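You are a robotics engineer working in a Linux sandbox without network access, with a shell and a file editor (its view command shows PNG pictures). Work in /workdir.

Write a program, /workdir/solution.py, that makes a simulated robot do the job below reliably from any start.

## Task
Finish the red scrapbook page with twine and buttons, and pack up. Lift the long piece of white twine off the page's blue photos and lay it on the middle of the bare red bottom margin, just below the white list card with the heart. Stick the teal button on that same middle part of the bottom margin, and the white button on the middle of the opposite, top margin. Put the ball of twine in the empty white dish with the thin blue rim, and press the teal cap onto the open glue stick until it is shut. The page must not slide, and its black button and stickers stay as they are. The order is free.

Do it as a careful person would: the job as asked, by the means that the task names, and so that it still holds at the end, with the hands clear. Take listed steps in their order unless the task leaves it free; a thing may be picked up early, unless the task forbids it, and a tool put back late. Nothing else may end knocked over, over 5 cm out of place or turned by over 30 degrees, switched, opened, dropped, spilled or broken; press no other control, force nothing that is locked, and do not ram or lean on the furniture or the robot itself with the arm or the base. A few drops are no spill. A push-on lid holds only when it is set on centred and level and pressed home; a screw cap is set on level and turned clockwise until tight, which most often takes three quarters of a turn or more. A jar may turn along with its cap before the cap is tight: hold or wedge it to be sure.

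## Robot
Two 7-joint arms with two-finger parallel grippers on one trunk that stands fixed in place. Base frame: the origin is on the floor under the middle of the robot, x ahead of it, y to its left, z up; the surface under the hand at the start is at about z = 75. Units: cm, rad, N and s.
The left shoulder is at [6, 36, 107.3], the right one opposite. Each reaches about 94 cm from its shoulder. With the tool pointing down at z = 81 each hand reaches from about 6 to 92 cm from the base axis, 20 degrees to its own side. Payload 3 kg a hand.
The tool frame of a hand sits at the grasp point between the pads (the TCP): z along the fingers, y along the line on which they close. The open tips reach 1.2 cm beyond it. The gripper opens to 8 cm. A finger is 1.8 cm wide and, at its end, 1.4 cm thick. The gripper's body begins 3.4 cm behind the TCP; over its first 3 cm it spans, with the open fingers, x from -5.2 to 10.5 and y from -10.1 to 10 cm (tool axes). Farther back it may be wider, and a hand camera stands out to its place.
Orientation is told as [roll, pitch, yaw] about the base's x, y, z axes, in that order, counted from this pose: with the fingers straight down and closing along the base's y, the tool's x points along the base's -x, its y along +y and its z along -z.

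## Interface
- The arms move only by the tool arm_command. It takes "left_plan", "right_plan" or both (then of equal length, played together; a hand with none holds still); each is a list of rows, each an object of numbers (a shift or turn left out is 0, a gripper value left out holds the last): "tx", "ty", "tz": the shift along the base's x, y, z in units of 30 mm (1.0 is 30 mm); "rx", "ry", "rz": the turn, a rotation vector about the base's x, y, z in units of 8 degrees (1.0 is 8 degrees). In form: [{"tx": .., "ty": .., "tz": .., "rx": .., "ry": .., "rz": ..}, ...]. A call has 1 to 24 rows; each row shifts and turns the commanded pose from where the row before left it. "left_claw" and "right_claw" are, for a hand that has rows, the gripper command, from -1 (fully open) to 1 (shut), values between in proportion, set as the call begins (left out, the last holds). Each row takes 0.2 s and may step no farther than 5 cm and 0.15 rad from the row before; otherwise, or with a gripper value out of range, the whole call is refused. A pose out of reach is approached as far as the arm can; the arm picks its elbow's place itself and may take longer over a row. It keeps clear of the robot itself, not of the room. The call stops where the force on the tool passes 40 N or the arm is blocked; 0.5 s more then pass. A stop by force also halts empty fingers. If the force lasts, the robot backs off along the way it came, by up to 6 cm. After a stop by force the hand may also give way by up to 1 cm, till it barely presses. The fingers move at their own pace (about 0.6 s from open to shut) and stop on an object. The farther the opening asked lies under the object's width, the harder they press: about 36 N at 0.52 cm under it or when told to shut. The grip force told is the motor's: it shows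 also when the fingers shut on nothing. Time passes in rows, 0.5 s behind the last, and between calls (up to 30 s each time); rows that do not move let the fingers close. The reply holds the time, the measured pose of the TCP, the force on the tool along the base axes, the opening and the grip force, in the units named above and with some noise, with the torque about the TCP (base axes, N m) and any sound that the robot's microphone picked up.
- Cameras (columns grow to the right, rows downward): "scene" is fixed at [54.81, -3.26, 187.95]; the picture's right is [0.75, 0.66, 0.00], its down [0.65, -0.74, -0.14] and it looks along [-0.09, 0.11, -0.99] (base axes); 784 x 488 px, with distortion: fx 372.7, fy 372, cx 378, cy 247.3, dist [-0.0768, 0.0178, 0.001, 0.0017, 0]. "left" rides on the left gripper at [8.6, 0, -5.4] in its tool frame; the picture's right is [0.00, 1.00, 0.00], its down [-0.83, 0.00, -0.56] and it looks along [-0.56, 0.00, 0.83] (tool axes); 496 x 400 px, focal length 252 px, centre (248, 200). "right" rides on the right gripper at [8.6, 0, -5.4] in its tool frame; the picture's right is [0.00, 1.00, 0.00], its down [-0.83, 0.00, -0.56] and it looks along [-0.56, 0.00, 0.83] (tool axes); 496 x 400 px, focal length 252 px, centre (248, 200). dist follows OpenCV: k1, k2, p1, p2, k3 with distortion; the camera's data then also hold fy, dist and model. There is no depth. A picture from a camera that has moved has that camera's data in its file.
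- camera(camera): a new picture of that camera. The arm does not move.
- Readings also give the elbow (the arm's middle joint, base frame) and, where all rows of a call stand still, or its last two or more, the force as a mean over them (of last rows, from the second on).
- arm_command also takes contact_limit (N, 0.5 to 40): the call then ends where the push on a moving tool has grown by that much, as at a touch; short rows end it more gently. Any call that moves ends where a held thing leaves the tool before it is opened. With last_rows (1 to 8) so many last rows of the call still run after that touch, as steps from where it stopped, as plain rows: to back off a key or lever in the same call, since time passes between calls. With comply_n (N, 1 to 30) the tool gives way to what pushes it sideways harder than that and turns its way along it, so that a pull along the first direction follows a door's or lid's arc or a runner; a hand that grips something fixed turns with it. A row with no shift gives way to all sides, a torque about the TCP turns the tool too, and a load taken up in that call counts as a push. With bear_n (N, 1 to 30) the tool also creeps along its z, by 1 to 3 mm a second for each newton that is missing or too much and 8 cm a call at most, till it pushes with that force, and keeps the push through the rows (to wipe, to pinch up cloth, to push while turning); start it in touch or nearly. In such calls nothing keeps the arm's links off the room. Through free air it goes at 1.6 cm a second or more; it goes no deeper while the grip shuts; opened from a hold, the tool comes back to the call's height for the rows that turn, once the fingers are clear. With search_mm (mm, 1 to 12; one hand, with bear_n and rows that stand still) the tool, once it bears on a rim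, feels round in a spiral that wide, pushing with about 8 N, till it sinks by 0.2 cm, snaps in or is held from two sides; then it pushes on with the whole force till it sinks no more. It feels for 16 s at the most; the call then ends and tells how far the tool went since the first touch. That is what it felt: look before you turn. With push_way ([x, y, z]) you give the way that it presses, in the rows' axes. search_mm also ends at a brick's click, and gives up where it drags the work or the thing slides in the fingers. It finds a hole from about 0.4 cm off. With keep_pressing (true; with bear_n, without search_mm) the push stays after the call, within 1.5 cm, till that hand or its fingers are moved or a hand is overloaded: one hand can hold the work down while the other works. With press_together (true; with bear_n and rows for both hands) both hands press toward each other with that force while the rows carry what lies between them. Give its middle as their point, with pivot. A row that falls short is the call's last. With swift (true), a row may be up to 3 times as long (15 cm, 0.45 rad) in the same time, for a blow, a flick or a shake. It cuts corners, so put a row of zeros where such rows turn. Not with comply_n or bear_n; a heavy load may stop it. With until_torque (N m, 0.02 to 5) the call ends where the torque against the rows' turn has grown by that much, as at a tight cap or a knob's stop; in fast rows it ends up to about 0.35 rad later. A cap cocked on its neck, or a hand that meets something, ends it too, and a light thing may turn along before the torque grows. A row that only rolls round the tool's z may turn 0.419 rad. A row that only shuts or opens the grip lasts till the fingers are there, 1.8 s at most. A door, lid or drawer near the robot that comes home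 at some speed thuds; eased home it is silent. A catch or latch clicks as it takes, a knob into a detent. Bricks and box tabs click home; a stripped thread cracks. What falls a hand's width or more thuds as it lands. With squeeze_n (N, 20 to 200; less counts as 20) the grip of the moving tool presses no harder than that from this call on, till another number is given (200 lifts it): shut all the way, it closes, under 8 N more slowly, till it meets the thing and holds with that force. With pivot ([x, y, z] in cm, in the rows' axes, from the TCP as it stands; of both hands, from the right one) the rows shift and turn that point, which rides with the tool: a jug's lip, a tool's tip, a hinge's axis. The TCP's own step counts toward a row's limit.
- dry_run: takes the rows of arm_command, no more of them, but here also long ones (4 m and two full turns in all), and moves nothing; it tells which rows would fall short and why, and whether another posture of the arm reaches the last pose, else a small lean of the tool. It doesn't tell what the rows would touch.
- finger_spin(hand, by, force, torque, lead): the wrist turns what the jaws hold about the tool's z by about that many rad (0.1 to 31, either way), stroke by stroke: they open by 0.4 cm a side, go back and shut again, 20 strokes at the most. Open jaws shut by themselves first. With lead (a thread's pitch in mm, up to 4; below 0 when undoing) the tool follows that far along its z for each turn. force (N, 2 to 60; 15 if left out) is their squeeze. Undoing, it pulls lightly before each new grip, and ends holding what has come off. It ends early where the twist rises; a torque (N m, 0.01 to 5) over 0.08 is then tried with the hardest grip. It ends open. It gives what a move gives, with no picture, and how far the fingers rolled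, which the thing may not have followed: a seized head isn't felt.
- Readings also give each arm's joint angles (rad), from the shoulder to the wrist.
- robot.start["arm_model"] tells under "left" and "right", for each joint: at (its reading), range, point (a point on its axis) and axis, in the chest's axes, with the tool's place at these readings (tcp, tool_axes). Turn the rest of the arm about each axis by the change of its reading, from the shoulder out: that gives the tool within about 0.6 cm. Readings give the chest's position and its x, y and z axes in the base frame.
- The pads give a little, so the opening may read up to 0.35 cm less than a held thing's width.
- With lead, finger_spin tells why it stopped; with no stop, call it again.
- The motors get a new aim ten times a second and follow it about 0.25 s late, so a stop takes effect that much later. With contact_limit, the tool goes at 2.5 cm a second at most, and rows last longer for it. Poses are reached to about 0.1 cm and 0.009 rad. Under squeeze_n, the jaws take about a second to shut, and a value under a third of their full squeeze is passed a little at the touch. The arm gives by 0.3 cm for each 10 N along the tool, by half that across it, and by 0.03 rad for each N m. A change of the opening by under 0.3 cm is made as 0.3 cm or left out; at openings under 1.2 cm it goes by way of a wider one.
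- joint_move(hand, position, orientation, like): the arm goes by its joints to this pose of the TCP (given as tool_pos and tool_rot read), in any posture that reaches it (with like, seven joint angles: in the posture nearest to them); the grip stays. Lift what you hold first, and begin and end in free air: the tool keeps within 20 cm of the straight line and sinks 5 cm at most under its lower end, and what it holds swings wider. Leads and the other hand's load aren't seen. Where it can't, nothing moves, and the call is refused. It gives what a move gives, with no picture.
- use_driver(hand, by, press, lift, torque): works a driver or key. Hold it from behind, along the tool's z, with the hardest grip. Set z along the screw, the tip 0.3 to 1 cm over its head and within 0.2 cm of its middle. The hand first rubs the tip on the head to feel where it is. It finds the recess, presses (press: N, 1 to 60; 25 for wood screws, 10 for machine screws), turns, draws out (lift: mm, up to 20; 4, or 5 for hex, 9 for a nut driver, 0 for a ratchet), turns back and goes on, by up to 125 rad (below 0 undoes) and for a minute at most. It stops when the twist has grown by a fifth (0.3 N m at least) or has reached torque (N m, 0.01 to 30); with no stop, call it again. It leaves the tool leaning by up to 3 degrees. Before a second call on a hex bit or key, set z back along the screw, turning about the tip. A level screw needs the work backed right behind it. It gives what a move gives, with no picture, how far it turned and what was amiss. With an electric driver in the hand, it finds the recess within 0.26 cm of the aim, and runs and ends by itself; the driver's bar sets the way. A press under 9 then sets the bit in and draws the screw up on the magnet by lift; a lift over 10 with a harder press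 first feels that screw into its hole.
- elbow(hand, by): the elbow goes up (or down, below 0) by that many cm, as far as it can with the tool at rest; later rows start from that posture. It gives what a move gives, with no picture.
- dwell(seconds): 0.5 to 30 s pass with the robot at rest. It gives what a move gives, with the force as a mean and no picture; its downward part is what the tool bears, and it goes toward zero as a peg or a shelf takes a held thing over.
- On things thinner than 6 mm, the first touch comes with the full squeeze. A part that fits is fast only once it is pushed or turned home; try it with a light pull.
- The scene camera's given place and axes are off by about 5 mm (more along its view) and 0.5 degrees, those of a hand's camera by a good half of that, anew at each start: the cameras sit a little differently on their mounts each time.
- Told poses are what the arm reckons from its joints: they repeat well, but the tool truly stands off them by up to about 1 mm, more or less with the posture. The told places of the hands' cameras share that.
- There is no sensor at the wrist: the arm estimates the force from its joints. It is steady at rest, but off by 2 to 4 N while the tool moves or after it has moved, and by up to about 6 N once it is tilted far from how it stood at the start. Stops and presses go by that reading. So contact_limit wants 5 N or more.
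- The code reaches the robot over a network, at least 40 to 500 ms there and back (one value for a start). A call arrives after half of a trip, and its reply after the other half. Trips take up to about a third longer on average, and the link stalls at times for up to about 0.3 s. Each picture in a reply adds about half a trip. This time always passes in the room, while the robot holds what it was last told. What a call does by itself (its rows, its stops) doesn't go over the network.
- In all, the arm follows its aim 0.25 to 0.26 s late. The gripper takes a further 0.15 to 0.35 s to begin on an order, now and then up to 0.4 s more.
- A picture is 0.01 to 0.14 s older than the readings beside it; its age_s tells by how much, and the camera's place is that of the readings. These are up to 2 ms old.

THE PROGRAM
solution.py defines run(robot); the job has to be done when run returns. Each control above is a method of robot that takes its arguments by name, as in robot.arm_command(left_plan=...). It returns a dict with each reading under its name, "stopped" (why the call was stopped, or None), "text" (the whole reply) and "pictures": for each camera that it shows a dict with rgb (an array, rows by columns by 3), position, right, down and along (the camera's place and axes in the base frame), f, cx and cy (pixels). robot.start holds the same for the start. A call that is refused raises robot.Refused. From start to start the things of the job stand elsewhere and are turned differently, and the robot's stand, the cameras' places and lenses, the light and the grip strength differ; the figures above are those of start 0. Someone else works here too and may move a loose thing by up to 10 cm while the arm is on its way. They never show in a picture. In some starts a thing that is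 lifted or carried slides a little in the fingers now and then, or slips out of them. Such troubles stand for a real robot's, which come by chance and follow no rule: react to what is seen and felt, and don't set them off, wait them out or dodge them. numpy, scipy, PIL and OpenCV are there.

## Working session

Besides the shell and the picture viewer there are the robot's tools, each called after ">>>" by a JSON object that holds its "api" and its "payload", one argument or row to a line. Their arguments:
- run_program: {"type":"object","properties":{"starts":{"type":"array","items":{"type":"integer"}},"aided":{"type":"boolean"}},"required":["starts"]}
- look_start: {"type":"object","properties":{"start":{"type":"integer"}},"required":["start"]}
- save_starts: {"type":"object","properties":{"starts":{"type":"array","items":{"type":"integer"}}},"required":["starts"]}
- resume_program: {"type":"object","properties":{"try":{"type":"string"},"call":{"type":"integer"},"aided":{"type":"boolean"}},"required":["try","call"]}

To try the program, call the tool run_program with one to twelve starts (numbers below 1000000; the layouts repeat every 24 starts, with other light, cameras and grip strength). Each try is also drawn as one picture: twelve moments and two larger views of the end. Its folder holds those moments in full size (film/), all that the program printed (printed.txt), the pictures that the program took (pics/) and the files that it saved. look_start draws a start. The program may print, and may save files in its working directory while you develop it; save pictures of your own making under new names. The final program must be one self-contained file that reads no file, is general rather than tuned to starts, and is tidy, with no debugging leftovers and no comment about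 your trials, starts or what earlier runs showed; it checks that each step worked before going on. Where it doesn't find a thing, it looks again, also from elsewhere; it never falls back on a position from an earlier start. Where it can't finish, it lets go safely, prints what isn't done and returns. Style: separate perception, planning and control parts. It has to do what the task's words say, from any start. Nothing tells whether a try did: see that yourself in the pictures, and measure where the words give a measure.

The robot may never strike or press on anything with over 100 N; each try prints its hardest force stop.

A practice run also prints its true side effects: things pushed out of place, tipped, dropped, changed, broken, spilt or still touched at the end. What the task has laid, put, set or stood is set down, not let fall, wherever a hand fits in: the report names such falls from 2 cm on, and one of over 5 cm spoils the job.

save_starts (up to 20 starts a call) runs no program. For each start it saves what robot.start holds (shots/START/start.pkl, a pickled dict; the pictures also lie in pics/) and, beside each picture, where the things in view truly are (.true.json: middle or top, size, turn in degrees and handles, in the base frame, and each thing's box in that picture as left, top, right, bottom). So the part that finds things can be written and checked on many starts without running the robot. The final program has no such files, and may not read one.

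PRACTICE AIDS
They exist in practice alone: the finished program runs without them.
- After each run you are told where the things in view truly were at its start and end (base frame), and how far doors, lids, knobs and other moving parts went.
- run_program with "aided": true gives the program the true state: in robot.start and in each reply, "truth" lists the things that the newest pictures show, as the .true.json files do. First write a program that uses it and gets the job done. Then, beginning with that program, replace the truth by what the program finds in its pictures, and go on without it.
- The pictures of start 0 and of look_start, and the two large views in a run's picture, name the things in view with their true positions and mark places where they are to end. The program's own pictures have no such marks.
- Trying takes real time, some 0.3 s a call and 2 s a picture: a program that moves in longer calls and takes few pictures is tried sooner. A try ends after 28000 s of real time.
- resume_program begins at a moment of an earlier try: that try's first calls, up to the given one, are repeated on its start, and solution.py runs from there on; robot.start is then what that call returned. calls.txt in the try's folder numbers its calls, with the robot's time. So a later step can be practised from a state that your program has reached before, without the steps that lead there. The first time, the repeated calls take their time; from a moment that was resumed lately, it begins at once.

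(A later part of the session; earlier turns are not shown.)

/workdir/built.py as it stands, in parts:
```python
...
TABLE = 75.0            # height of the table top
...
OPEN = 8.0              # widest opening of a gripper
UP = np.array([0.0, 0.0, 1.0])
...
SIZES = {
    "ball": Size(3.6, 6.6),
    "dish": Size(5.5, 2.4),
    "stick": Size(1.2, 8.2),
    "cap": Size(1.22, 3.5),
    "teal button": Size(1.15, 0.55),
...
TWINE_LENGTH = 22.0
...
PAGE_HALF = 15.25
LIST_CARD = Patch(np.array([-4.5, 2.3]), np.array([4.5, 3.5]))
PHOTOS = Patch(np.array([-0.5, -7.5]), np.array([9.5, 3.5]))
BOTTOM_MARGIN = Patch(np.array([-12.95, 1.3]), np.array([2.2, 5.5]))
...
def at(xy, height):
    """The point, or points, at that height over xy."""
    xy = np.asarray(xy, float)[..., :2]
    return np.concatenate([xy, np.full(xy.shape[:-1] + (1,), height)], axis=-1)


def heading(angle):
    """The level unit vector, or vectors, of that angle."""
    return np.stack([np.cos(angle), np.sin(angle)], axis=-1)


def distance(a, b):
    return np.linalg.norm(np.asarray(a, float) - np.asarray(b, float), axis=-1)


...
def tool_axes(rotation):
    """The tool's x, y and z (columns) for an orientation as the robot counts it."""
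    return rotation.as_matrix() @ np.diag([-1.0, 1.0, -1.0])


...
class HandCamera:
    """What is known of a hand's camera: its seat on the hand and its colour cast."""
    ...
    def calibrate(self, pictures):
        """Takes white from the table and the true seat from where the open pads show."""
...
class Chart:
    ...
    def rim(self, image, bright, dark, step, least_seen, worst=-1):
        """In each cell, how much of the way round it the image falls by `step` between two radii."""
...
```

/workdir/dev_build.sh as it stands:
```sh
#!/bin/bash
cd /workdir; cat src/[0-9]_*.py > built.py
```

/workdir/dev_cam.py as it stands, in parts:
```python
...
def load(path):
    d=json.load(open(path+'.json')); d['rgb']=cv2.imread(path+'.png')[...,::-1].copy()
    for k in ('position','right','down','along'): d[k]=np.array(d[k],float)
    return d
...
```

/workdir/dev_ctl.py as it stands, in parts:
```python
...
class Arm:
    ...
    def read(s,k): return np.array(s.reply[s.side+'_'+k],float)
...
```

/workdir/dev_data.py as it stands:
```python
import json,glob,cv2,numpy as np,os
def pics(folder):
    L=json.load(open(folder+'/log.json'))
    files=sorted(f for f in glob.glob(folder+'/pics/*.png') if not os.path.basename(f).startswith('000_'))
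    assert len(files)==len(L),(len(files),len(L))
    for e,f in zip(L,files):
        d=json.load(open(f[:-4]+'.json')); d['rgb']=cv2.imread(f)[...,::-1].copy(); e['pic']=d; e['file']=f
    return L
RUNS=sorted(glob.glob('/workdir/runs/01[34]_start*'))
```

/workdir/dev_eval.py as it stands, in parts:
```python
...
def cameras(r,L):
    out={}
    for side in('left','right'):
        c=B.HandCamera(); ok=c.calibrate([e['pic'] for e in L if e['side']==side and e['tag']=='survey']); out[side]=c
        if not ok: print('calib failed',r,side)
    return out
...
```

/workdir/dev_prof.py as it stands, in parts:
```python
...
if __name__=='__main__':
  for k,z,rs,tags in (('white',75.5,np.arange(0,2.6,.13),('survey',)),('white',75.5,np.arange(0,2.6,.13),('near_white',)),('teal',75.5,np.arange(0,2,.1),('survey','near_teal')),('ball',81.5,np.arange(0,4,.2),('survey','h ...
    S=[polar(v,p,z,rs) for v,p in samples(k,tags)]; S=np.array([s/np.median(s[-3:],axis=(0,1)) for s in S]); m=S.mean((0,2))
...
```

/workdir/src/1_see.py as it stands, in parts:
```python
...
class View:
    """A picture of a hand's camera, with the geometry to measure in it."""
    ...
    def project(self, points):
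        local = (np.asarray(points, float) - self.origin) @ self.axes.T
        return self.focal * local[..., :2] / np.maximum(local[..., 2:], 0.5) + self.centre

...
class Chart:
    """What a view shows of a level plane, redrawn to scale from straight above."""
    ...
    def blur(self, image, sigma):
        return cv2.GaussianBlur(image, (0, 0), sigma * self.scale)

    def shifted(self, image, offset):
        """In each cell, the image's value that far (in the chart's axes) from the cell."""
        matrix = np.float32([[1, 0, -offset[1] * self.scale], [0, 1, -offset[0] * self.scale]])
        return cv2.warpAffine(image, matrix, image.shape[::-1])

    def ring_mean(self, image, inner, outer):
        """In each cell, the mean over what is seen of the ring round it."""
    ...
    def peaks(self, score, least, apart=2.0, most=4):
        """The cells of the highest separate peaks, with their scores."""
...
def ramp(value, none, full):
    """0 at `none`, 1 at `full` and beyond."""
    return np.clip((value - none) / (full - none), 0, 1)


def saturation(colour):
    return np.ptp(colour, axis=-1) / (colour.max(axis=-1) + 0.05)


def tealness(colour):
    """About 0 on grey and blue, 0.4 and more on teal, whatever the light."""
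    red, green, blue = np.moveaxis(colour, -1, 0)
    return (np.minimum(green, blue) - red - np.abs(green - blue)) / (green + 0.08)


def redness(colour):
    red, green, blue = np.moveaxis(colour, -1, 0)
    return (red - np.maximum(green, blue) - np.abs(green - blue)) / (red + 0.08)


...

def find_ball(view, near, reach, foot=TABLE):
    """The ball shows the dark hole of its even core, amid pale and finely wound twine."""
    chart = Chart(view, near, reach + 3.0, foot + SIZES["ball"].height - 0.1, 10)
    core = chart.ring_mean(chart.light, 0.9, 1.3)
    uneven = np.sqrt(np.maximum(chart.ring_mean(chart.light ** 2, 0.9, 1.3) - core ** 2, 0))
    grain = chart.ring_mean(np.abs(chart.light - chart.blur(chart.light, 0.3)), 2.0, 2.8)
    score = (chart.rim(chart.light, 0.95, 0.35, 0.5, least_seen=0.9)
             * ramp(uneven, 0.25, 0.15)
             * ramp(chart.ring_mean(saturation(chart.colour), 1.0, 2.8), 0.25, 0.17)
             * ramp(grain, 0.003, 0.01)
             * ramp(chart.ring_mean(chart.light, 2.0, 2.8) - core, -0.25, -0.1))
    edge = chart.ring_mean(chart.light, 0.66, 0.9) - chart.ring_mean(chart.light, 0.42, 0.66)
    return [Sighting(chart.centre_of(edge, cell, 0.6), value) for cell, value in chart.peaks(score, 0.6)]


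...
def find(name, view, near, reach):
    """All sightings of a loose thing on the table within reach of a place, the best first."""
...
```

```bash
cd /workdir && python3 - <<'EOF'
from dev_eval import *
def comps(v,xy):
    c=B.Chart(v,xy,3.5,81.5,10); i=tuple(c.mid_cell)
    core=c.ring_mean(c.light,0.9,1.3); g=np.abs(c.light-c.blur(c.light,0.3))
    tan=(c.colour[...,0]-c.colour[...,2])/(c.colour[...,0]+0.05)
    f=[core-c.ring_mean(c.light,0,0.45),np.sqrt(np.maximum(c.ring_mean(c.light**2,0.9,1.3)-core**2,0)),c.ring_mean(B.saturation(c.colour),1,2.8),c.ring_mean(g,2,2.8),c.ring_mean(c.light,2,2.8)-core,c.ring_mean(tan,0.9,1.3),c.ring_mean(tan,0.9,1.3)-c.ring_mean(tan,2,2.8),c.ring_mean(B.tealness(c.colour),0,0.5),c.rim(c.light,0.8,0.5,0.5,0.9),c.ring_mean(g,0.95,1.25)]
    return [a[i] for a in f]
T=[];F=[]
for r in RUNS[2:]:
    L=pics(r); C=cameras(r,L)
    for e in L[:14]:
        if e['tag'] not in('survey','hover_ball','near_ball'): continue
        v=B.View(e['pic'],C[e['side']],8.0); p=np.array((e['key'] if 'ball' in e['key'] else L[8]['key'])['ball']); uv=v.project(p)
        if 40<uv[0]<456 and 40<uv[1]<240: T.append(comps(v,p[:2]))
        if e['tag']=='near_ball' and r.endswith('27'): print(np.array(T[-1]))
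        for s in B.find('ball',v,*((v.origin[:2]-[6,0],28) if e['tag']=='survey' else (v.tcp[:2],13))):
            if B.distance(s.xy,p[:2])>1: F.append(comps(v,s.xy))
np.set_printoptions(precision=3)
print('depth uneven sat grain wind-core tan dtan teal rim grain-core'); print(np.percentile(T,[0,5,50,95,100],axis=0)); print(np.percentile(F,[0,5,50,95,100],axis=0))
EOF
```

```text
[ 1.88  0.22  0.06  0.16  0.49  0.15  0.13 -0.33  1.    0.14]
depth uneven sat grain wind-core tan dtan teal rim grain-core
[[ 0.773  0.025  0.045  0.04  -0.029  0.118  0.069 -0.367  0.444  0.061]
 [ 0.837  0.028  0.054  0.048  0.096  0.124  0.088 -0.346  0.69   0.065]
 [ 1.277  0.054  0.067  0.091  0.164  0.141  0.106 -0.266  0.995  0.09 ]
 [ 1.865  0.148  0.083  0.144  0.35   0.151  0.117 -0.216  1.     0.135]
 [ 1.998  0.215  0.087  0.186  0.491  0.152  0.128 -0.137  1.     0.15 ]]
[[ 0.27   0.054  0.011  0.007 -0.155 -0.212 -0.203 -0.13   0.224  0.027]
 [ 0.287  0.065  0.011  0.01  -0.082 -0.192 -0.14  -0.039  0.302  0.041]
 [ 0.461  0.121  0.081  0.055  0.009 -0.089 -0.067  0.003  0.447  0.054]
 [ 0.669  0.218  0.132  0.092  0.153  0.006  0.012  0.352  0.61   0.086]
 [ 1.164  0.275  0.175  0.117  0.255  0.052  0.073  0.358  0.801  0.143]]
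```

```bash
cd /workdir && python3 - <<'EOF'
s=open('src/1_see.py').read()
a=s.index('def find_ball'); b=s.index('    edge = chart.ring_mean(chart.light, 0.66')
s=s[:a]+'''def find_ball(view, near, reach, foot=TABLE):
    """The ball shows the dark hole in its tan core, amid pale and finely wound twine."""
    chart = Chart(view, near, reach + 3.0, foot + SIZES["ball"].height - 0.1, 10)
    tan = (chart.colour[..., 0] - chart.colour[..., 2]) / (chart.colour[..., 0] + 0.05)
    depth = chart.ring_mean(chart.light, 0.9, 1.3) - chart.ring_mean(chart.light, 0.0, 0.45)
    grain = chart.ring_mean(np.abs(chart.light - chart.blur(chart.light, 0.3)), 2.0, 2.8)
    score = (chart.rim(chart.light, 0.95, 0.35, 0.4, least_seen=0.9)
             * ramp(depth, 0.4, 0.7)
             * ramp(chart.ring_mean(tan, 0.9, 1.3) - chart.ring_mean(tan, 2.0, 2.8), 0.01, 0.06)
             * ramp(chart.ring_mean(saturation(chart.colour), 1.0, 2.8), 0.22, 0.14)
             * ramp(grain, 0.01, 0.03))
'''+s[b:]
open('src/1_see.py','w').write(s)
EOF
cat > src/2_page.py <<'EOF'
# ======================================================================================
# Perception: the page and the twine
# ======================================================================================

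class Page:
    """Where the page lies. Its own axes point to its top and to its left."""

    def __init__(self, middle, angle):
        self.middle, self.angle = np.asarray(middle, float), angle
        self.axes = heading(angle + np.array([0, np.pi / 2]))

    def place(self, local):
        return self.middle + np.asarray(local) @ self.axes

    def local(self, xy):
        return (np.asarray(xy)[..., :2] - self.middle) @ self.axes.T

    def outside(self, patch, xy):
        """How far places lie outside a patch; below 0 inside it."""
        return (np.abs(self.local(xy) - patch.middle) - patch.half).max(axis=-1)

    def covers(self, xy):
        return np.abs(self.local(xy)).max(axis=-1) < PAGE_HALF


def find_page(view):
    """The middle of the largest red area, and the page if that area is all of it."""
    chart = Chart(view, view.origin[:2], 45, TABLE, 8)
    red = ((chart.blur(redness(chart.colour), 0.1) > 0.2) * chart.seen).astype(np.uint8)
    red = cv2.morphologyEx(red, cv2.MORPH_CLOSE, np.ones((5, 5)))
    _, labels, stats, _ = cv2.connectedComponentsWithStats(red)
    if len(stats) < 2 or stats[1:, cv2.CC_STAT_AREA].max() < 40 * chart.scale ** 2:
        return None, None
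    cells = np.argwhere(labels == 1 + stats[1:, cv2.CC_STAT_AREA].argmax())
    middle, size, degrees = cv2.minAreaRect(cells.astype(np.float32))
    middle = chart.place(middle)
    if np.abs(np.array(size) / chart.scale - 2 * PAGE_HALF).max() > 0.9:
        return middle, None
    pale = (saturation(chart.colour) < 0.15) * chart.colour.min(axis=-1) * chart.seen
    ways = [Page(middle, np.radians(degrees) + quarter * np.pi / 2) for quarter in range(4)]
    return middle, max(ways, key=lambda page: pale[page.outside(LIST_CARD, chart.places) < 0].mean())


def paleness(chart):
    """High on white, low on all that is dark or coloured."""
    return np.minimum(chart.colour.min(axis=-1), 1.5)


def ridges(chart, image, count=16):
    """For so many directions, how far a line as thin as twine stands out of the image."""
    reach = int(0.5 * chart.scale)
    places = np.moveaxis(np.mgrid[-reach:reach + 1, -reach:reach + 1], 0, -1) / chart.scale
    layers = []
    for along in heading(np.arange(count) * np.pi / count):
        across = np.array([-along[1], along[0]])
        stroke = np.exp(-0.5 * ((places @ along / 0.2) ** 2 + (places @ across / 0.04) ** 2))
        smooth = cv2.filter2D(image, -1, (stroke / stroke.sum()).astype(np.float32))
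        sides = np.maximum(chart.shifted(smooth, 0.27 * across), chart.shifted(smooth, -0.27 * across))
        layers.append((smooth - sides) * chart.seen)
    return np.array(layers)


def follow_ridge(chart, evidence, known, angle, length):
    """Extends the line `known` (cells) from its last cell, for as long as that pays."""
    step, width = 0.2, 150
    turns = np.array([0, -0.07, 0.07, -0.16, 0.16, -0.27, 0.27, -0.4, 0.4])
    paths, angles, gains = known[None], np.array([angle]), np.zeros(1)
    best, best_gain = known, 0.0
    for _ in range(int(length / step)):
        parent = np.repeat(np.arange(len(paths)), len(turns))
        turn = np.tile(turns, len(paths))
        angles = angles[parent] + turn
        tips = paths[parent, -1] + step * chart.scale * heading(angles)
        rows, columns = np.clip(np.round(tips), 0, np.array(evidence.shape[1:]) - 1).astype(int).T
        layer = np.round(angles / np.pi * len(evidence)).astype(int) % len(evidence)
        value = evidence[layer, rows, columns]
        if paths.shape[1] > 5:
            value = value * (distance(paths[parent, :-5], tips[:, None]).min(axis=1) > 0.22 * chart.scale)
        gains = gains[parent] + value - 0.25 - 2.0 * turn ** 2
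        order = np.argsort(-gains)
        _, first = np.unique(np.c_[rows // 2, columns // 2, layer][order], axis=0, return_index=True)
        keep = order[np.sort(first)[:width]]
        paths = np.concatenate([paths[parent[keep]], tips[keep, None]], axis=1)
        angles, gains = angles[keep], gains[keep]
        if gains[0] > best_gain:
            best, best_gain = paths[0], gains[0]
        elif gains[0] < best_gain - 4:
            break
    return best, best_gain


def trace_twine(chart, evidence, allowed):
    """The best line of at most the twine's length that starts in the allowed cells, or None."""
    strength = chart.blur(evidence.max(axis=0), 0.05) * allowed
    best, best_gain = None, 0.0
    for cell, _ in chart.peaks(strength, 0.4, apart=2.0, most=8):
        angle = evidence[(slice(None), *cell)].argmax() * np.pi / len(evidence)
        line, ahead = follow_ridge(chart, evidence, np.array([cell], float), angle, TWINE_LENGTH)
        rest = TWINE_LENGTH + 1.0 - 0.2 * len(line)
        line, behind = follow_ridge(chart, evidence, line[::-1], angle + np.pi, rest)
        if ahead + behind > best_gain:
            best, best_gain = chart.place(line), ahead + behind
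    return best if best_gain > 15 else None


def find_twine_on_photos(view, page):
    """The twine's line where it lies on the photos, whose straight borders are left out."""
    chart = Chart(view, page.place(PHOTOS.middle), PHOTOS.half + 4, TABLE + 0.5, 20, page.axes)
    pale = paleness(chart)
    straight = np.maximum(*(cv2.morphologyEx(cv2.dilate(pale, np.ones((3, 3))), cv2.MORPH_OPEN,
                                             np.ones(shape)) for shape in ((1, 91), (201, 1))))
    layers = ridges(chart, pale - np.minimum(pale, straight))
    blue = chart.ring_mean(chart.colour[..., 2] > 2 * chart.colour[..., 0], 0.3, 0.6) > 0.7
    allowed = blue & (page.outside(PHOTOS, chart.places) < 0)
    if not allowed.any():
        return None
    contrast = max(np.percentile(layers.max(axis=0)[allowed], 99), 0.15)
    return trace_twine(chart, np.clip(layers / (0.7 * contrast), 0, 1), allowed)


EOF
./dev_build.sh; cat > dev_tw.py <<'EOF'
from dev_eval import *
ims=[]
for r in RUNS:
    L=pics(r); C=cameras(r,L); bm=np.array(L[-1]['key']['bm'][:2]); page=B.Page((0,0),np.radians(-5)); page.middle=bm-page.place(B.BOTTOM_MARGIN.middle)
    for e in L:
        v=B.View(e['pic'],C[e['side']],8.0)
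        if e['tag']=='page' and 0:
            m,p=B.find_page(v); print(r[-2:],m-page.middle,p and np.degrees(p.angle))
        if e['tag']=='twine':
            t=time.time(); line=B.find_twine_on_photos(v,page); t=time.time()-t
            c=B.Chart(v,page.place(B.PHOTOS.middle),B.PHOTOS.half+[0,2],75.5,12,page.axes); im=np.clip(c.colour*170,0,255).astype(np.uint8)
            if line is not None:
                for q in c.cell(line)[::2]: cv2.circle(im,(int(round(q[1])),int(round(q[0]))),1,(0,255,0),-1)
            print('%s:%s'%(r[-2:],None if line is None else len(line)/5),end=' '); ims.append(im[::-1,::-1])
print(t); ims+=[ims[0]*0]*(-len(ims)%10)
cv2.imwrite('view/a.png',np.vstack([np.hstack(ims[i:i+10]) for i in range(0,len(ims),10)])[...,::-1])
EOF
python3 dev_tw.py
```

```text
24:22.8 24:22.8 25:22.8 25:22.8 26:22.8 26:23.0 27:22.4 27:22.8 28:22.8 28:22.8 29:22.8 29:22.8 30:22.8 30:22.4 31:22.8 31:22.2 32:22.2 32:22.8 33:23.0 33:22.8 34:22.8 34:22.6 35:22.8 35:22.4 36:22.8 36:22.8 37:23.0 37:22.8 2.1093711853027344
```

View /workdir/view/a.png

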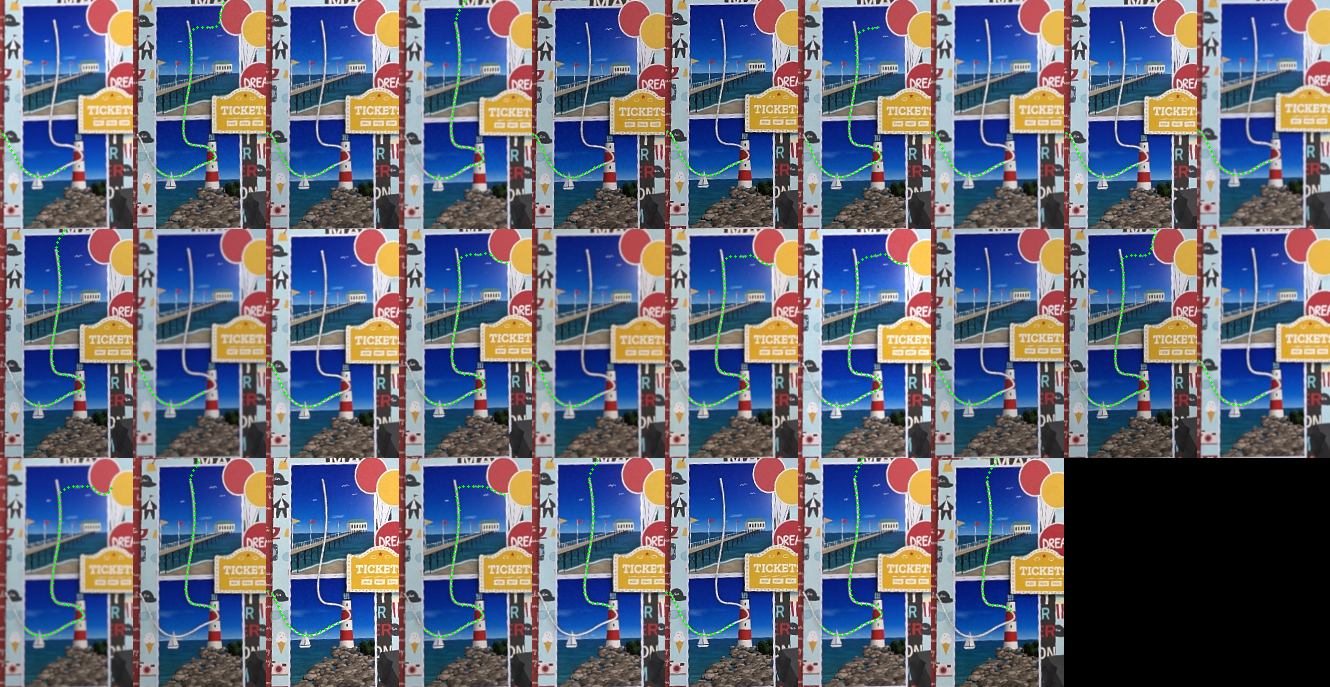

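```bash
cd /workdir && python3 - <<'EOF'
s=open('src/2_page.py').read()
s=s.replace('''    return trace_twine(chart, np.clip(layers / (0.7 * contrast), 0, 1), allowed)''','''    white = np.percentile(pale[allowed], 99)
    too_dark = ramp(pale, 0.65 * white, 0.35 * white)
    return trace_twine(chart, np.clip(layers / (0.7 * contrast), 0, 1) - 2 * too_dark, allowed)''')
s=s.replace('''            value = value * (distance(paths[parent, :-5], tips[:, None]).min(axis=1) > 0.22 * chart.scale)''','''            retraced = distance(paths[parent, :-5], tips[:, None]).min(axis=1) < 0.22 * chart.scale
            value = np.where(retraced, np.minimum(value, 0), value)''')
open('src/2_page.py','w').write(s)
EOF
./dev_build.sh; python3 dev_tw.py
```

```text
24:22.2 24:22.2 25:22.4 25:22.0 26:22.0 26:22.2 27:22.2 27:22.2 28:22.2 28:22.4 29:22.2 29:22.2 30:22.2 30:22.4 31:22.0 31:22.0 32:22.2 32:22.4 33:22.4 33:22.4 34:22.2 34:22.2 35:22.0 35:18.8 36:22.2 36:22.2 37:22.2 37:21.8 1.5038254261016846
```

View /workdir/view/a.png

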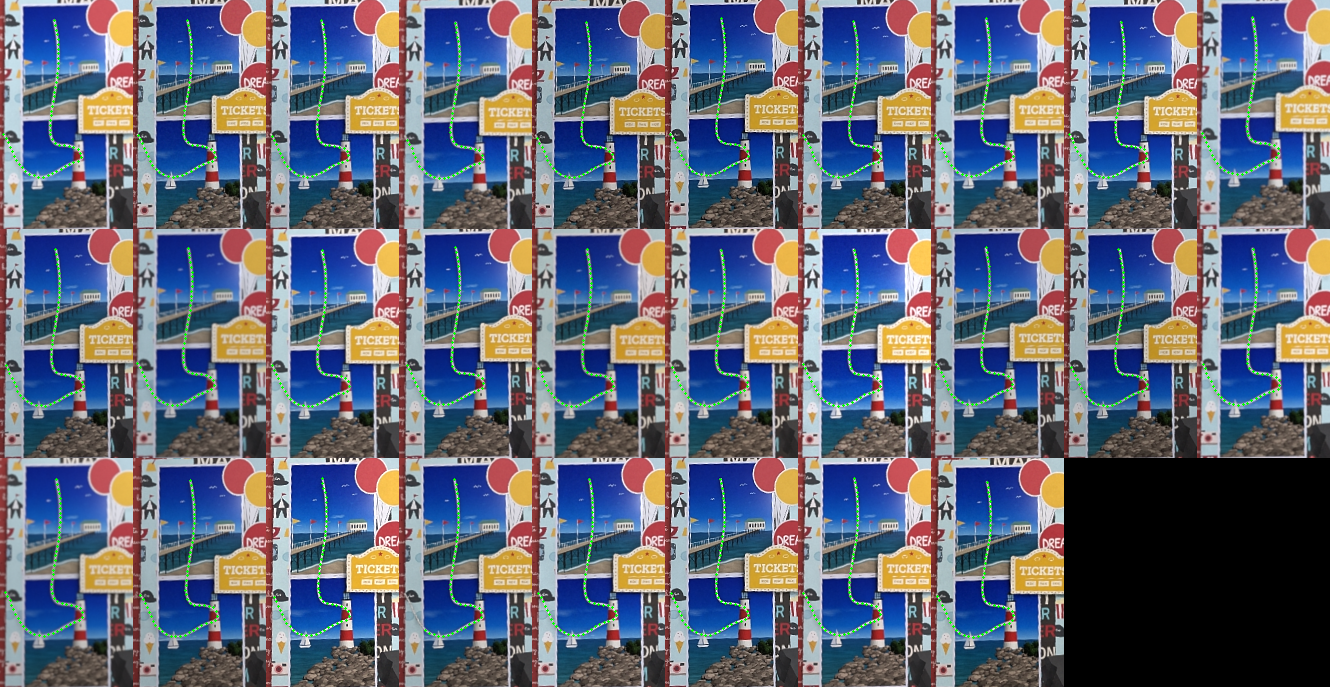

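```bash
cd /workdir
cat dev_margin.py; cat solution.py | head -5; ls runs | tr '\n' ' '; cat runs/012_*/solution.py | head -50
```

```text
import sys,glob,os,re
from dev_cam import *
ims=[]
for d in sys.argv[1:]:
    f=sorted(glob.glob(d+'/pics/*right.png'))[-1][:-4]
    c=load(f); res=26
    l=np.array([0.087,0.996,0]);u=np.array([0.996,-0.087,0]);o=np.array([56.8,5.4,75.1])
    im=plane(c,o+l*9+u*4.5,-l,-u,18*res,9*res,res)
    cv2.rectangle(im,(int(3.5*res),int(2.3*res)),(int(14.5*res),int(6.7*res)),(0,255,0),1)
    t=open(d+'/printed.txt').read().split('\n')[0]
    cv2.putText(im,os.path.basename(d)+t[7:],(3,225),0,0.5,(0,0,255),1)
    ims.append(im)
while len(ims)%3: ims.append(ims[0]*0)
cv2.imwrite('view/a.png',np.vstack([np.hstack(ims[i:i+3]) for i in range(0,len(ims),3)])[...,::-1])
import sys; sys.path.insert(0,'/workdir')
from dev_ctl import *
def run(robot):
    rec=Rec(robot); L=Arm(robot,'left'); R=Arm(robot,'right')
    bm=rec.truth['bm']; page=bm+np.array([12.8,-2.4,0])
002_start1 004_start0 005_start0 006_start0 007_start0 008_start0 009_start0 010_start0 011_start0 012_start0 012_start2 012_start3 012_start4 012_start5 012_start6 012_start7 012_start9 013_start24 013_start25 014_start26 014_start27 014_start28 014_start29 014_start30 014_start31 014_start32 014_start33 014_start34 014_start35 014_start36 014_start37 import numpy as np, time, pickle
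from scipy.spatial.transform import Rotation as Rot
np.set_printoptions(precision=3,suppress=True,linewidth=200)
class B:
    def __init__(s,robot):
        s.robot=robot; s.r=robot.start; s.n=0
    def pose(s,h):
        return np.array(s.r[h+'_tool_pos']),Rot.from_euler('xyz',s.r[h+'_tool_rot'])
    def rows(s,h,p,R=None,step=4,ang=0.14,w=None):
        p0,R0=s.pose(h)
        if R is None: R=R0
        if not isinstance(R,Rot): R=Rot.from_euler('xyz',R)
        d=np.array(p)-p0
        if w is None: w=(R*R0.inv()).as_rotvec()
        n=int(max(np.ceil(np.linalg.norm(d)/step),np.ceil(np.linalg.norm(w)/ang),1))
        row=dict(zip(['tx','ty','tz'],map(float,d/n/3))); row.update(zip(['rx','ry','rz'],map(float,np.degrees(w)/n/8)))
        return [row]*n
    def move(s,h,p,R=None,step=4,w=None,**kw):
        rows=s.rows(h,p,R,step,w=w)
        while rows:
            s.r=s.robot.arm_command(**{h+'_plan':rows[:24]},**kw); rows=rows[24:]
            if s.r['stopped']: break
        s.say(h,'move %s'%np.array(p))
    def say(s,h,m):
        r=s.r
        print(h,m,'->',r[h+'_tool_pos'],r[h+'_tool_rot'],'F',r[h+'_wrist_force'],'w',r[h+'_grip_width'],r[h+'_grasp_force'],'stop',r['stopped'],'t',r['clock'],[k+':'+str(r[k]) for k in r if 'sound' in k or 'heard' in k])
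    def grip(s,h,width,n=1,**kw):
        s.r=s.robot.arm_command(**{h+'_plan':[{}]*n,h+'_claw':float(1-width/4)},**kw); s.say(h,'grip %s'%width)
    def cam(s,c,show=()):
        r=s.robot.camera(camera=c)
        for t in r.get('truth',[]):
            if any(k in t['name'] for k in show): print('   T',t)
        return r
def run(robot):
    b=B(robot)
    key=round(robot.start['left_tool_pos'][0],1)
    V={63.6:(0,+1,8.5,0),52.9:(0,-1,8.5,0),61.7:(1.57,+1,8.5,0),55.7:(1.57,-1,8.5,0),
       62.1:(0,+1,10.5,3),63.2:(0,-1,10.5,3),57.3:(1.57,+1,10.5,3),57.7:(1.57,-1,10.5,3)}[key]
    yaw,sg,span,drag=V
    print('variant',V)
    h='right'
    b.move('left',(45,45,105),(0,0,0))
    b.move(h,(67.7,-3.1,82),(0,0,-0.1))
    b.grip(h,1.3)
    b.move(h,(67.7,-3.1,77.0),(0,0,-0.1))
    b.move(h,(67.7,-3.1,76.2),(0,0,-0.1),step=0.06,contact_limit=5)
    b.grip(h,0)
    p,R=b.pose(h)
    b.move(h,p+[0,0,13],R,step=1)
    c=np.array([56.8,5.4,0]); l=np.array([0.087,0.996,0])*sg
```

```bash
cd /workdir && tail -n 14 runs/012_start0/solution.py; python3 dev_margin.py runs/012_start* runs/011_start0
```

```text
    b.move(h,p+[0,0,13],R,step=1)
    c=np.array([56.8,5.4,0]); l=np.array([0.087,0.996,0])*sg
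    R=(0,0,yaw-0.087)
    end=c+l*4.2
    st=end-l*(span+drag)
    b.move(h,st+[0,0,89],R,step=1.5); b.cam(h,['long'])
    b.move(h,st+[0,0,87],R,step=1)
    b.move(h,end-l*drag+[0,0,76.9],R,step=0.7)
    if drag: b.move(h,end+[0,0,76.7],R,step=0.5)
    b.move(h,end+[0,0,76.55],R,step=0.5)
    b.grip(h,1.0)
    b.move(h,end+[0,0,82],R,step=0.5)
    b.move(h,(62,5.4,82),(0,0.6,0))
    b.cam(h,['long'])Traceback (most recent call last):
  File "/workdir/dev_margin.py", line 5, in <module>
    f=sorted(glob.glob(d+'/pics/*right.png'))[-1][:-4]
      ~~~~~~~~~~~~~~~~~~~~~~~~~~~~~~~~~~~~~~~^^^^
IndexError: list index out of range
```

View /workdir/view/a.png

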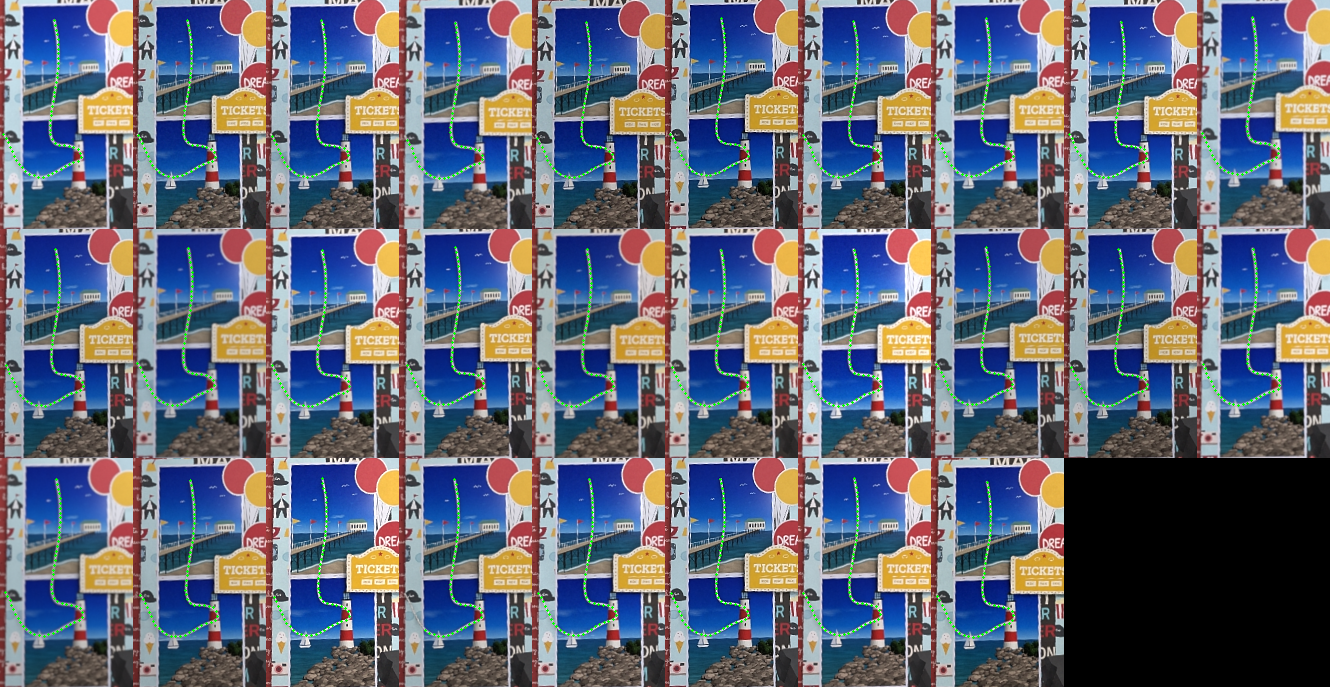

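```bash
cd /workdir && for d in runs/*; do echo -n "$d:$(ls $d/pics 2>/dev/null | wc -l) "; done; echo; df -h . | tail -1; mkdir -p data && for d in runs/01[34]_*; do mkdir -p data/$(basename $d); cp -r $d/pics $d/log.json data/$(basename $d)/; done; du -sh data runs; sed -i "s#/workdir/runs/01\[34\]#/workdir/data/01[34]#" dev_data.py; python3 - <<'EOF'
import pickle
M=pickle.load(open('/workdir/mounts.pkl','rb')); pickle.dump({(k[0].replace('/runs/','/data/'),k[1]):v for k,v in M.items()},open('/workdir/mounts.pkl','wb'))
EOF
ls runs/012_start0 runs/012_start0/* | head -30
```

```text
runs/002_start1:6 runs/004_start0:28 runs/005_start0:16 runs/006_start0:36 runs/007_start0:34 runs/008_start0:12 runs/009_start0:12 runs/010_start0:52 runs/011_start0:16 runs/012_start0:10 runs/012_start2:10 runs/012_start3:10 runs/012_start4:10 runs/012_start5:10 runs/012_start6:10 runs/012_start7:10 runs/012_start9:10 runs/013_start24:70 runs/013_start25:70 runs/014_start26:70 runs/014_start27:70 runs/014_start28:70 runs/014_start29:70 runs/014_start30:70 runs/014_start31:70 runs/014_start32:70 runs/014_start33:70 runs/014_start34:70 runs/014_start35:70 runs/014_start36:70 runs/014_start37:70 
/dev/vda        252G  1.8G   80G   3% /
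139M	data
321M	runs
runs/012_start0/calls.txt
runs/012_start0/film.png
runs/012_start0/printed.txt
runs/012_start0/solution.py

runs/012_start0:
calls.txt
film
film.png
pics
printed.txt
solution.py

runs/012_start0/film:
00_0s.png
01_6s.png
02_6s.png
03_11s.png
04_11s.png
05_16s.png
06_16s.png
07_22s.png
08_22s.png
09_29s.png
10_29s.png
11_29s.png

runs/012_start0/pics:
000_left.json
000_left.png
```

```bash
cd /workdir && ls runs/011_start0/pics | grep -c right; python3 dev_margin.py runs/012_start*
```

```text
0
```

View /workdir/view/a.png

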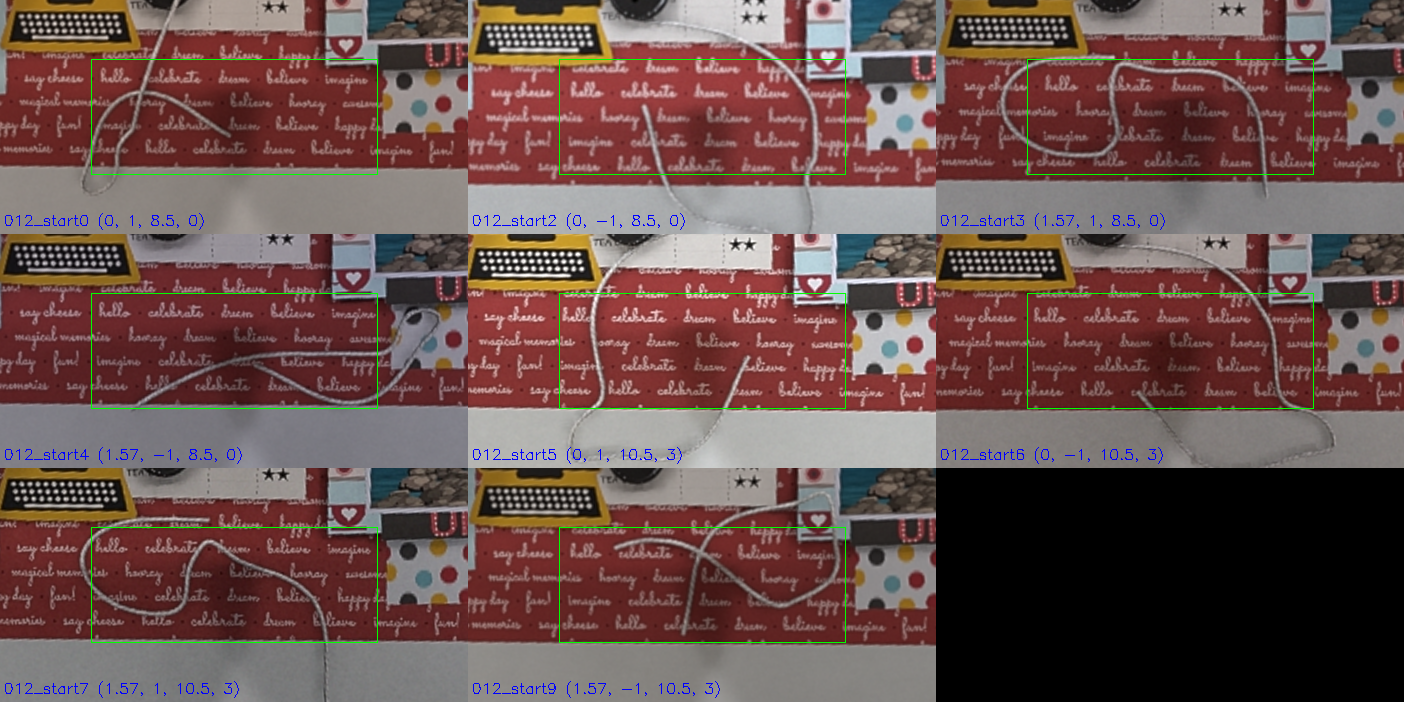

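```bash
cd /workdir && cat >> src/2_page.py <<'EOF'
def page_chart(view, page, patch, border):
    return Chart(view, page.place(patch.middle), patch.half + border, TABLE + 0.2, 20, page.axes)


def find_laid_twine(chart, before):
    """The twine's line in a chart, told from the print by a chart of the same place without it."""
    pale, old = paleness(chart), paleness(before)
    seen = chart.seen * before.seen
    shift, _ = cv2.phaseCorrelate(*((image - chart.blur(image, 0.3)) * seen for image in (pale, old)))
    if np.hypot(*shift) < 0.5 * chart.scale:
        old = chart.shifted(old, np.array(shift[::-1]) / chart.scale)
    old = old * np.exp(chart.blur(cv2.medianBlur(
        np.uint8(np.clip(128 + 100 * np.log((pale + 0.05) / (old + 0.05)), 0, 255)), 31
    ).astype(np.float32) - 128, 0.3) / 100)
    change = (pale - old) * seen
    white = np.percentile(old[seen > 0], 90)
    room = chart.blur(np.maximum(white - old, 0), 0.05)
    lighter = ridges(chart, change) / (0.45 * room + 0.03 * white)
    roughened = chart.blur(np.abs(change - chart.blur(change, 0.15)), 0.07) / (0.025 * white)
    on_white = ramp(room, 0.3 * white, 0.15 * white)
    evidence = np.clip(lighter, 0, 1) * (1 - on_white) + np.clip(roughened - 0.4, 0, 0.8) * on_white
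    missing = ramp(change, 0.3 * room, 0.1 * room) * (1 - on_white) * seen
    return trace_twine(chart, evidence - 1.5 * missing, 1 - on_white)


EOF
cat > src/4_control.py <<'EOF'
# ======================================================================================
# Control
# ======================================================================================

class Trouble(Exception):
    """A step did not go as planned; it may be tried again."""


class Arm:
    """One arm with its gripper and camera. It keeps track of the pose last commanded."""

    FAST, CARRY, SLOW, CREEP = 4.5, 2.0, 0.7, 0.07      # cm a row

    def __init__(self, robot, side):
        self.robot, self.side, self.reading = robot, side, robot.start
        self.shoulder = np.add(robot.start["chest position"], robot.start["arm_model"][side]["point"][0])
        self.camera = HandCamera()
        self.sounds = []
        self.aim = Pose(np.zeros(3), 0.0, 0.0)
        self._aim_where_it_stands()

    def read(self, name):
        return np.array(self.reading[f"{self.side}_{name}"], float)

    @property
    def opening(self):
        return float(self.read("grip_width"))

    def _aim_where_it_stands(self):
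        self.rotation = Rotation.from_euler("xyz", self.read("tool_rot"))
        matrix = self.rotation.as_matrix()
        turn = np.arctan2(-matrix[0, 1], matrix[1, 1]) - self.aim.yaw
        self.aim = Pose(self.read("tool_pos"), self.aim.yaw + (turn + np.pi) % (2 * np.pi) - np.pi,
                        np.arctan2(-matrix[2, 0], matrix[2, 2]))

    def _rows(self, poses, pace, turn):
        rows, last, rotation = [], self.aim, self.rotation
        for goal in poses:
            for pose in last.steps_to(goal, pace, turn):
                shift = (pose.xyz - last.xyz) / 3
                spin = np.degrees((pose.rotation * rotation.inv()).as_rotvec()) / 8
                rows.append(dict(zip(("tx", "ty", "tz", "rx", "ry", "rz"), map(float, (*shift, *spin)))))
                last, rotation = pose, pose.rotation
        return rows

    def _command(self, rows, **options):
        self.reading = self.robot.arm_command(**{f"{self.side}_plan": rows}, **options)
        if self.reading.get("heard"):
            self.sounds.append(str(self.reading["heard"]))
        return self.reading["stopped"]

    def _follow(self, poses, pace, rest, **options):
        rows = self._rows(poses, pace, 0.14 if pace >= self.CARRY else 0.08) + [{}] * rest
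        self.aim, self.rotation = poses[-1], poses[-1].rotation
        for first in range(0, len(rows), 24):
            stopped = self._command(rows[first:first + 24], **options)
            if stopped:
                self._aim_where_it_stands()
                return stopped
        return None

    def reaches(self, *poses):
        """Whether the arm can go through these poses from where it is."""
        reply = self.robot.dry_run(**{f"{self.side}_plan": self._rows(poses, 40.0, 0.7)[:24]})
        return "fall short" not in reply["text"]

    def move(self, *poses, pace=FAST, rest=0):
        """Moves through poses in free air, and rests for so many rows."""
        stopped = self._follow(poses, pace, rest)
        turned = (Rotation.from_euler("xyz", self.read("tool_rot")) * self.rotation.inv()).magnitude()
        if stopped or distance(self.read("tool_pos"), self.aim.xyz) > 0.5 or turned > 0.05:
            self._aim_where_it_stands()
            raise Trouble(f"the {self.side} hand did not get to {np.round(poses[-1].xyz, 1)}: {stopped}")

    def lower_to_touch(self, lowest, force=5.0):
        """Creeps down till it pushes with that force. Gives the TCP's height then, or None."""
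        stopped = self._follow([self.aim.at_height(lowest)], self.CREEP, 0, contact_limit=force)
        return float(self.aim.xyz[2]) if stopped else None

    def grip(self, opening, squeeze=200):
        """Sets the fingers and gives the opening that they come to."""
        self._command([{}], squeeze_n=squeeze, **{f"{self.side}_claw": float(1 - 2 * opening / OPEN)})
        return self.opening

    def picture(self):
        return self.robot.camera(camera=self.side)["pictures"][self.side]

    def look(self):
        return View(self.picture(), self.camera, self.opening)


EOF
cat > src/3_plan.py <<'EOF'
# ======================================================================================
# Planning
# ======================================================================================

class Pose(namedtuple("Pose", "xyz yaw tilt")):
    """A pose of a hand whose fingers close along a level line.

    The camera is on the side opposite to the heading `yaw`; `tilt` leans the tips toward it.
    """

    @property
    def rotation(self):
        return Rotation.from_euler("yz", [self.tilt, self.yaw])

    def at_height(self, height):
        return self._replace(xyz=at(self.xyz, height))

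    def over(self, xy):
        return self._replace(xyz=at(xy, self.xyz[2]))

    def raised(self, by):
        return self._replace(xyz=self.xyz + by * UP)

    def steps_to(self, goal, pace, turn):
        """The poses on the straight way to a goal, no more than a pace and a turn apart."""
        angle = np.hypot(goal.yaw - self.yaw, goal.tilt - self.tilt)
        count = int(np.ceil(max(distance(self.xyz, goal.xyz) / pace, angle / turn, 1)))
        return [Pose(*(a + (b - a) * k / count for a, b in zip(self, goal))) for k in range(1, count + 1)]


LEVEL_VIEW = 0.6        # the tilt at which the camera looks straight down


def camera_over(xy, height, yaw):
    """The pose that holds the camera that high over a place, looking straight down."""
    pose = Pose(at(xy, TABLE + height), yaw, LEVEL_VIEW)
    return pose._replace(xyz=pose.xyz - tool_axes(pose.rotation) @ HandCamera.SEAT)


EOF
./dev_build.sh; cat > dev_x1.py <<'EOF'
from built import *
import pickle,json
np.set_printoptions(precision=2,suppress=True,linewidth=200)
def start_number(robot):
    for s in range(24):
        if np.allclose(pickle.load(open(f'/workdir/shots/{s}/start.pkl','rb'))['left_tool_pos'],robot.start['left_tool_pos'],atol=0.3): return s
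def setup(robot,side='right'):
    arms={s:Arm(robot,s) for s in('left','right')}; a=arms[side]; o=arms['left' if side=='right' else 'right']
    o.move(Pose(np.array([38,48*np.sign(o.shoulder[1]),108]),0,0))
    P=[]
    for x,y in((42,-8),(42,12)):
        a.move(camera_over((x,y),30,0),rest=1); P.append(a.picture())
    assert a.camera.calibrate(P)
    yaw=np.pi if side=='right' else -np.pi
    near=np.array([70,0.])
    for _ in range(3):
        a.move(camera_over(near-[10,0],38,yaw),rest=1); near,page=find_page(a.look())
        if page: break
    return a,o,page,yaw
def pinch(a,xy,yaw,z0=77.1):
    p=Pose(at(xy,80),yaw,0); a.move(p); a.grip(1.3); a.move(p.at_height(z0),pace=a.SLOW); z=a.lower_to_touch(75.8); a.grip(0); return z
def run(robot):
    n=start_number(robot); s,span,dyaw,sg=VARIANTS[n]
    a,o,page,yaw=setup(robot)
    a.move(camera_over(page.place(PHOTOS.middle+[-3,0]),18,yaw),rest=1); line=find_twine_on_photos(a.look(),page)
    if page.local(line[0])[0]<page.local(line[-1])[0]: line=line[::-1]
    look=camera_over(page.place(BOTTOM_MARGIN.middle+[-2,0]),15,yaw); a.move(look,rest=2); before=page_chart(a.look(),page,BOTTOM_MARGIN,np.array([5,7]))
    i=int(s/0.2); d=line[i-4]-line[i+4]; g=np.arctan2(d[1],d[0])
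    z=pinch(a,line[i-2:i+3].mean(0),g)
    a.move(a.aim.raised(13),pace=1)
    lay=Pose(at(page.place(BOTTOM_MARGIN.middle+[0,sg*(2.2-span)]),89),page.angle-sg*np.pi/2+dyaw,0)
    a.move(lay,pace=1.5,rest=2); a.look(); end=lay.over(page.place(BOTTOM_MARGIN.middle+[0,sg*2.2]))
    a.move(lay.at_height(87),end.at_height(76.9),end.at_height(76.55),pace=0.7); a.grip(1.0); a.move(end.at_height(82),pace=0.7)
    a.move(look,rest=2); now=page_chart(a.look(),page,BOTTOM_MARGIN,np.array([5,7]))
    pickle.dump((page,before,now,VARIANTS[n]),open('charts.pkl','wb'))
    print(VARIANTS[n],'touch %.2f'%z,page.middle,'%.1f'%np.degrees(page.angle),len(line))
VARIANTS={0:(9,8.5,0,-1),2:(9,8.5,0,-1),3:(8,8.5,0,-1),4:(7,8.5,0,-1),5:(9.8,8.5,0,-1),6:(9,7,0,-1),7:(9,10,0,-1),9:(9,8.5,-0.3,-1),10:(9,8.5,0.3,-1),14:(8,7,0,-1),15:(9,8.5,0,1),18:(8,10,0,-1)}
EOF
cat > solution.py <<'EOF'
import sys; sys.path.insert(0,'/workdir')
from dev_x1 import run
EOF
```

```text
(no output)
```

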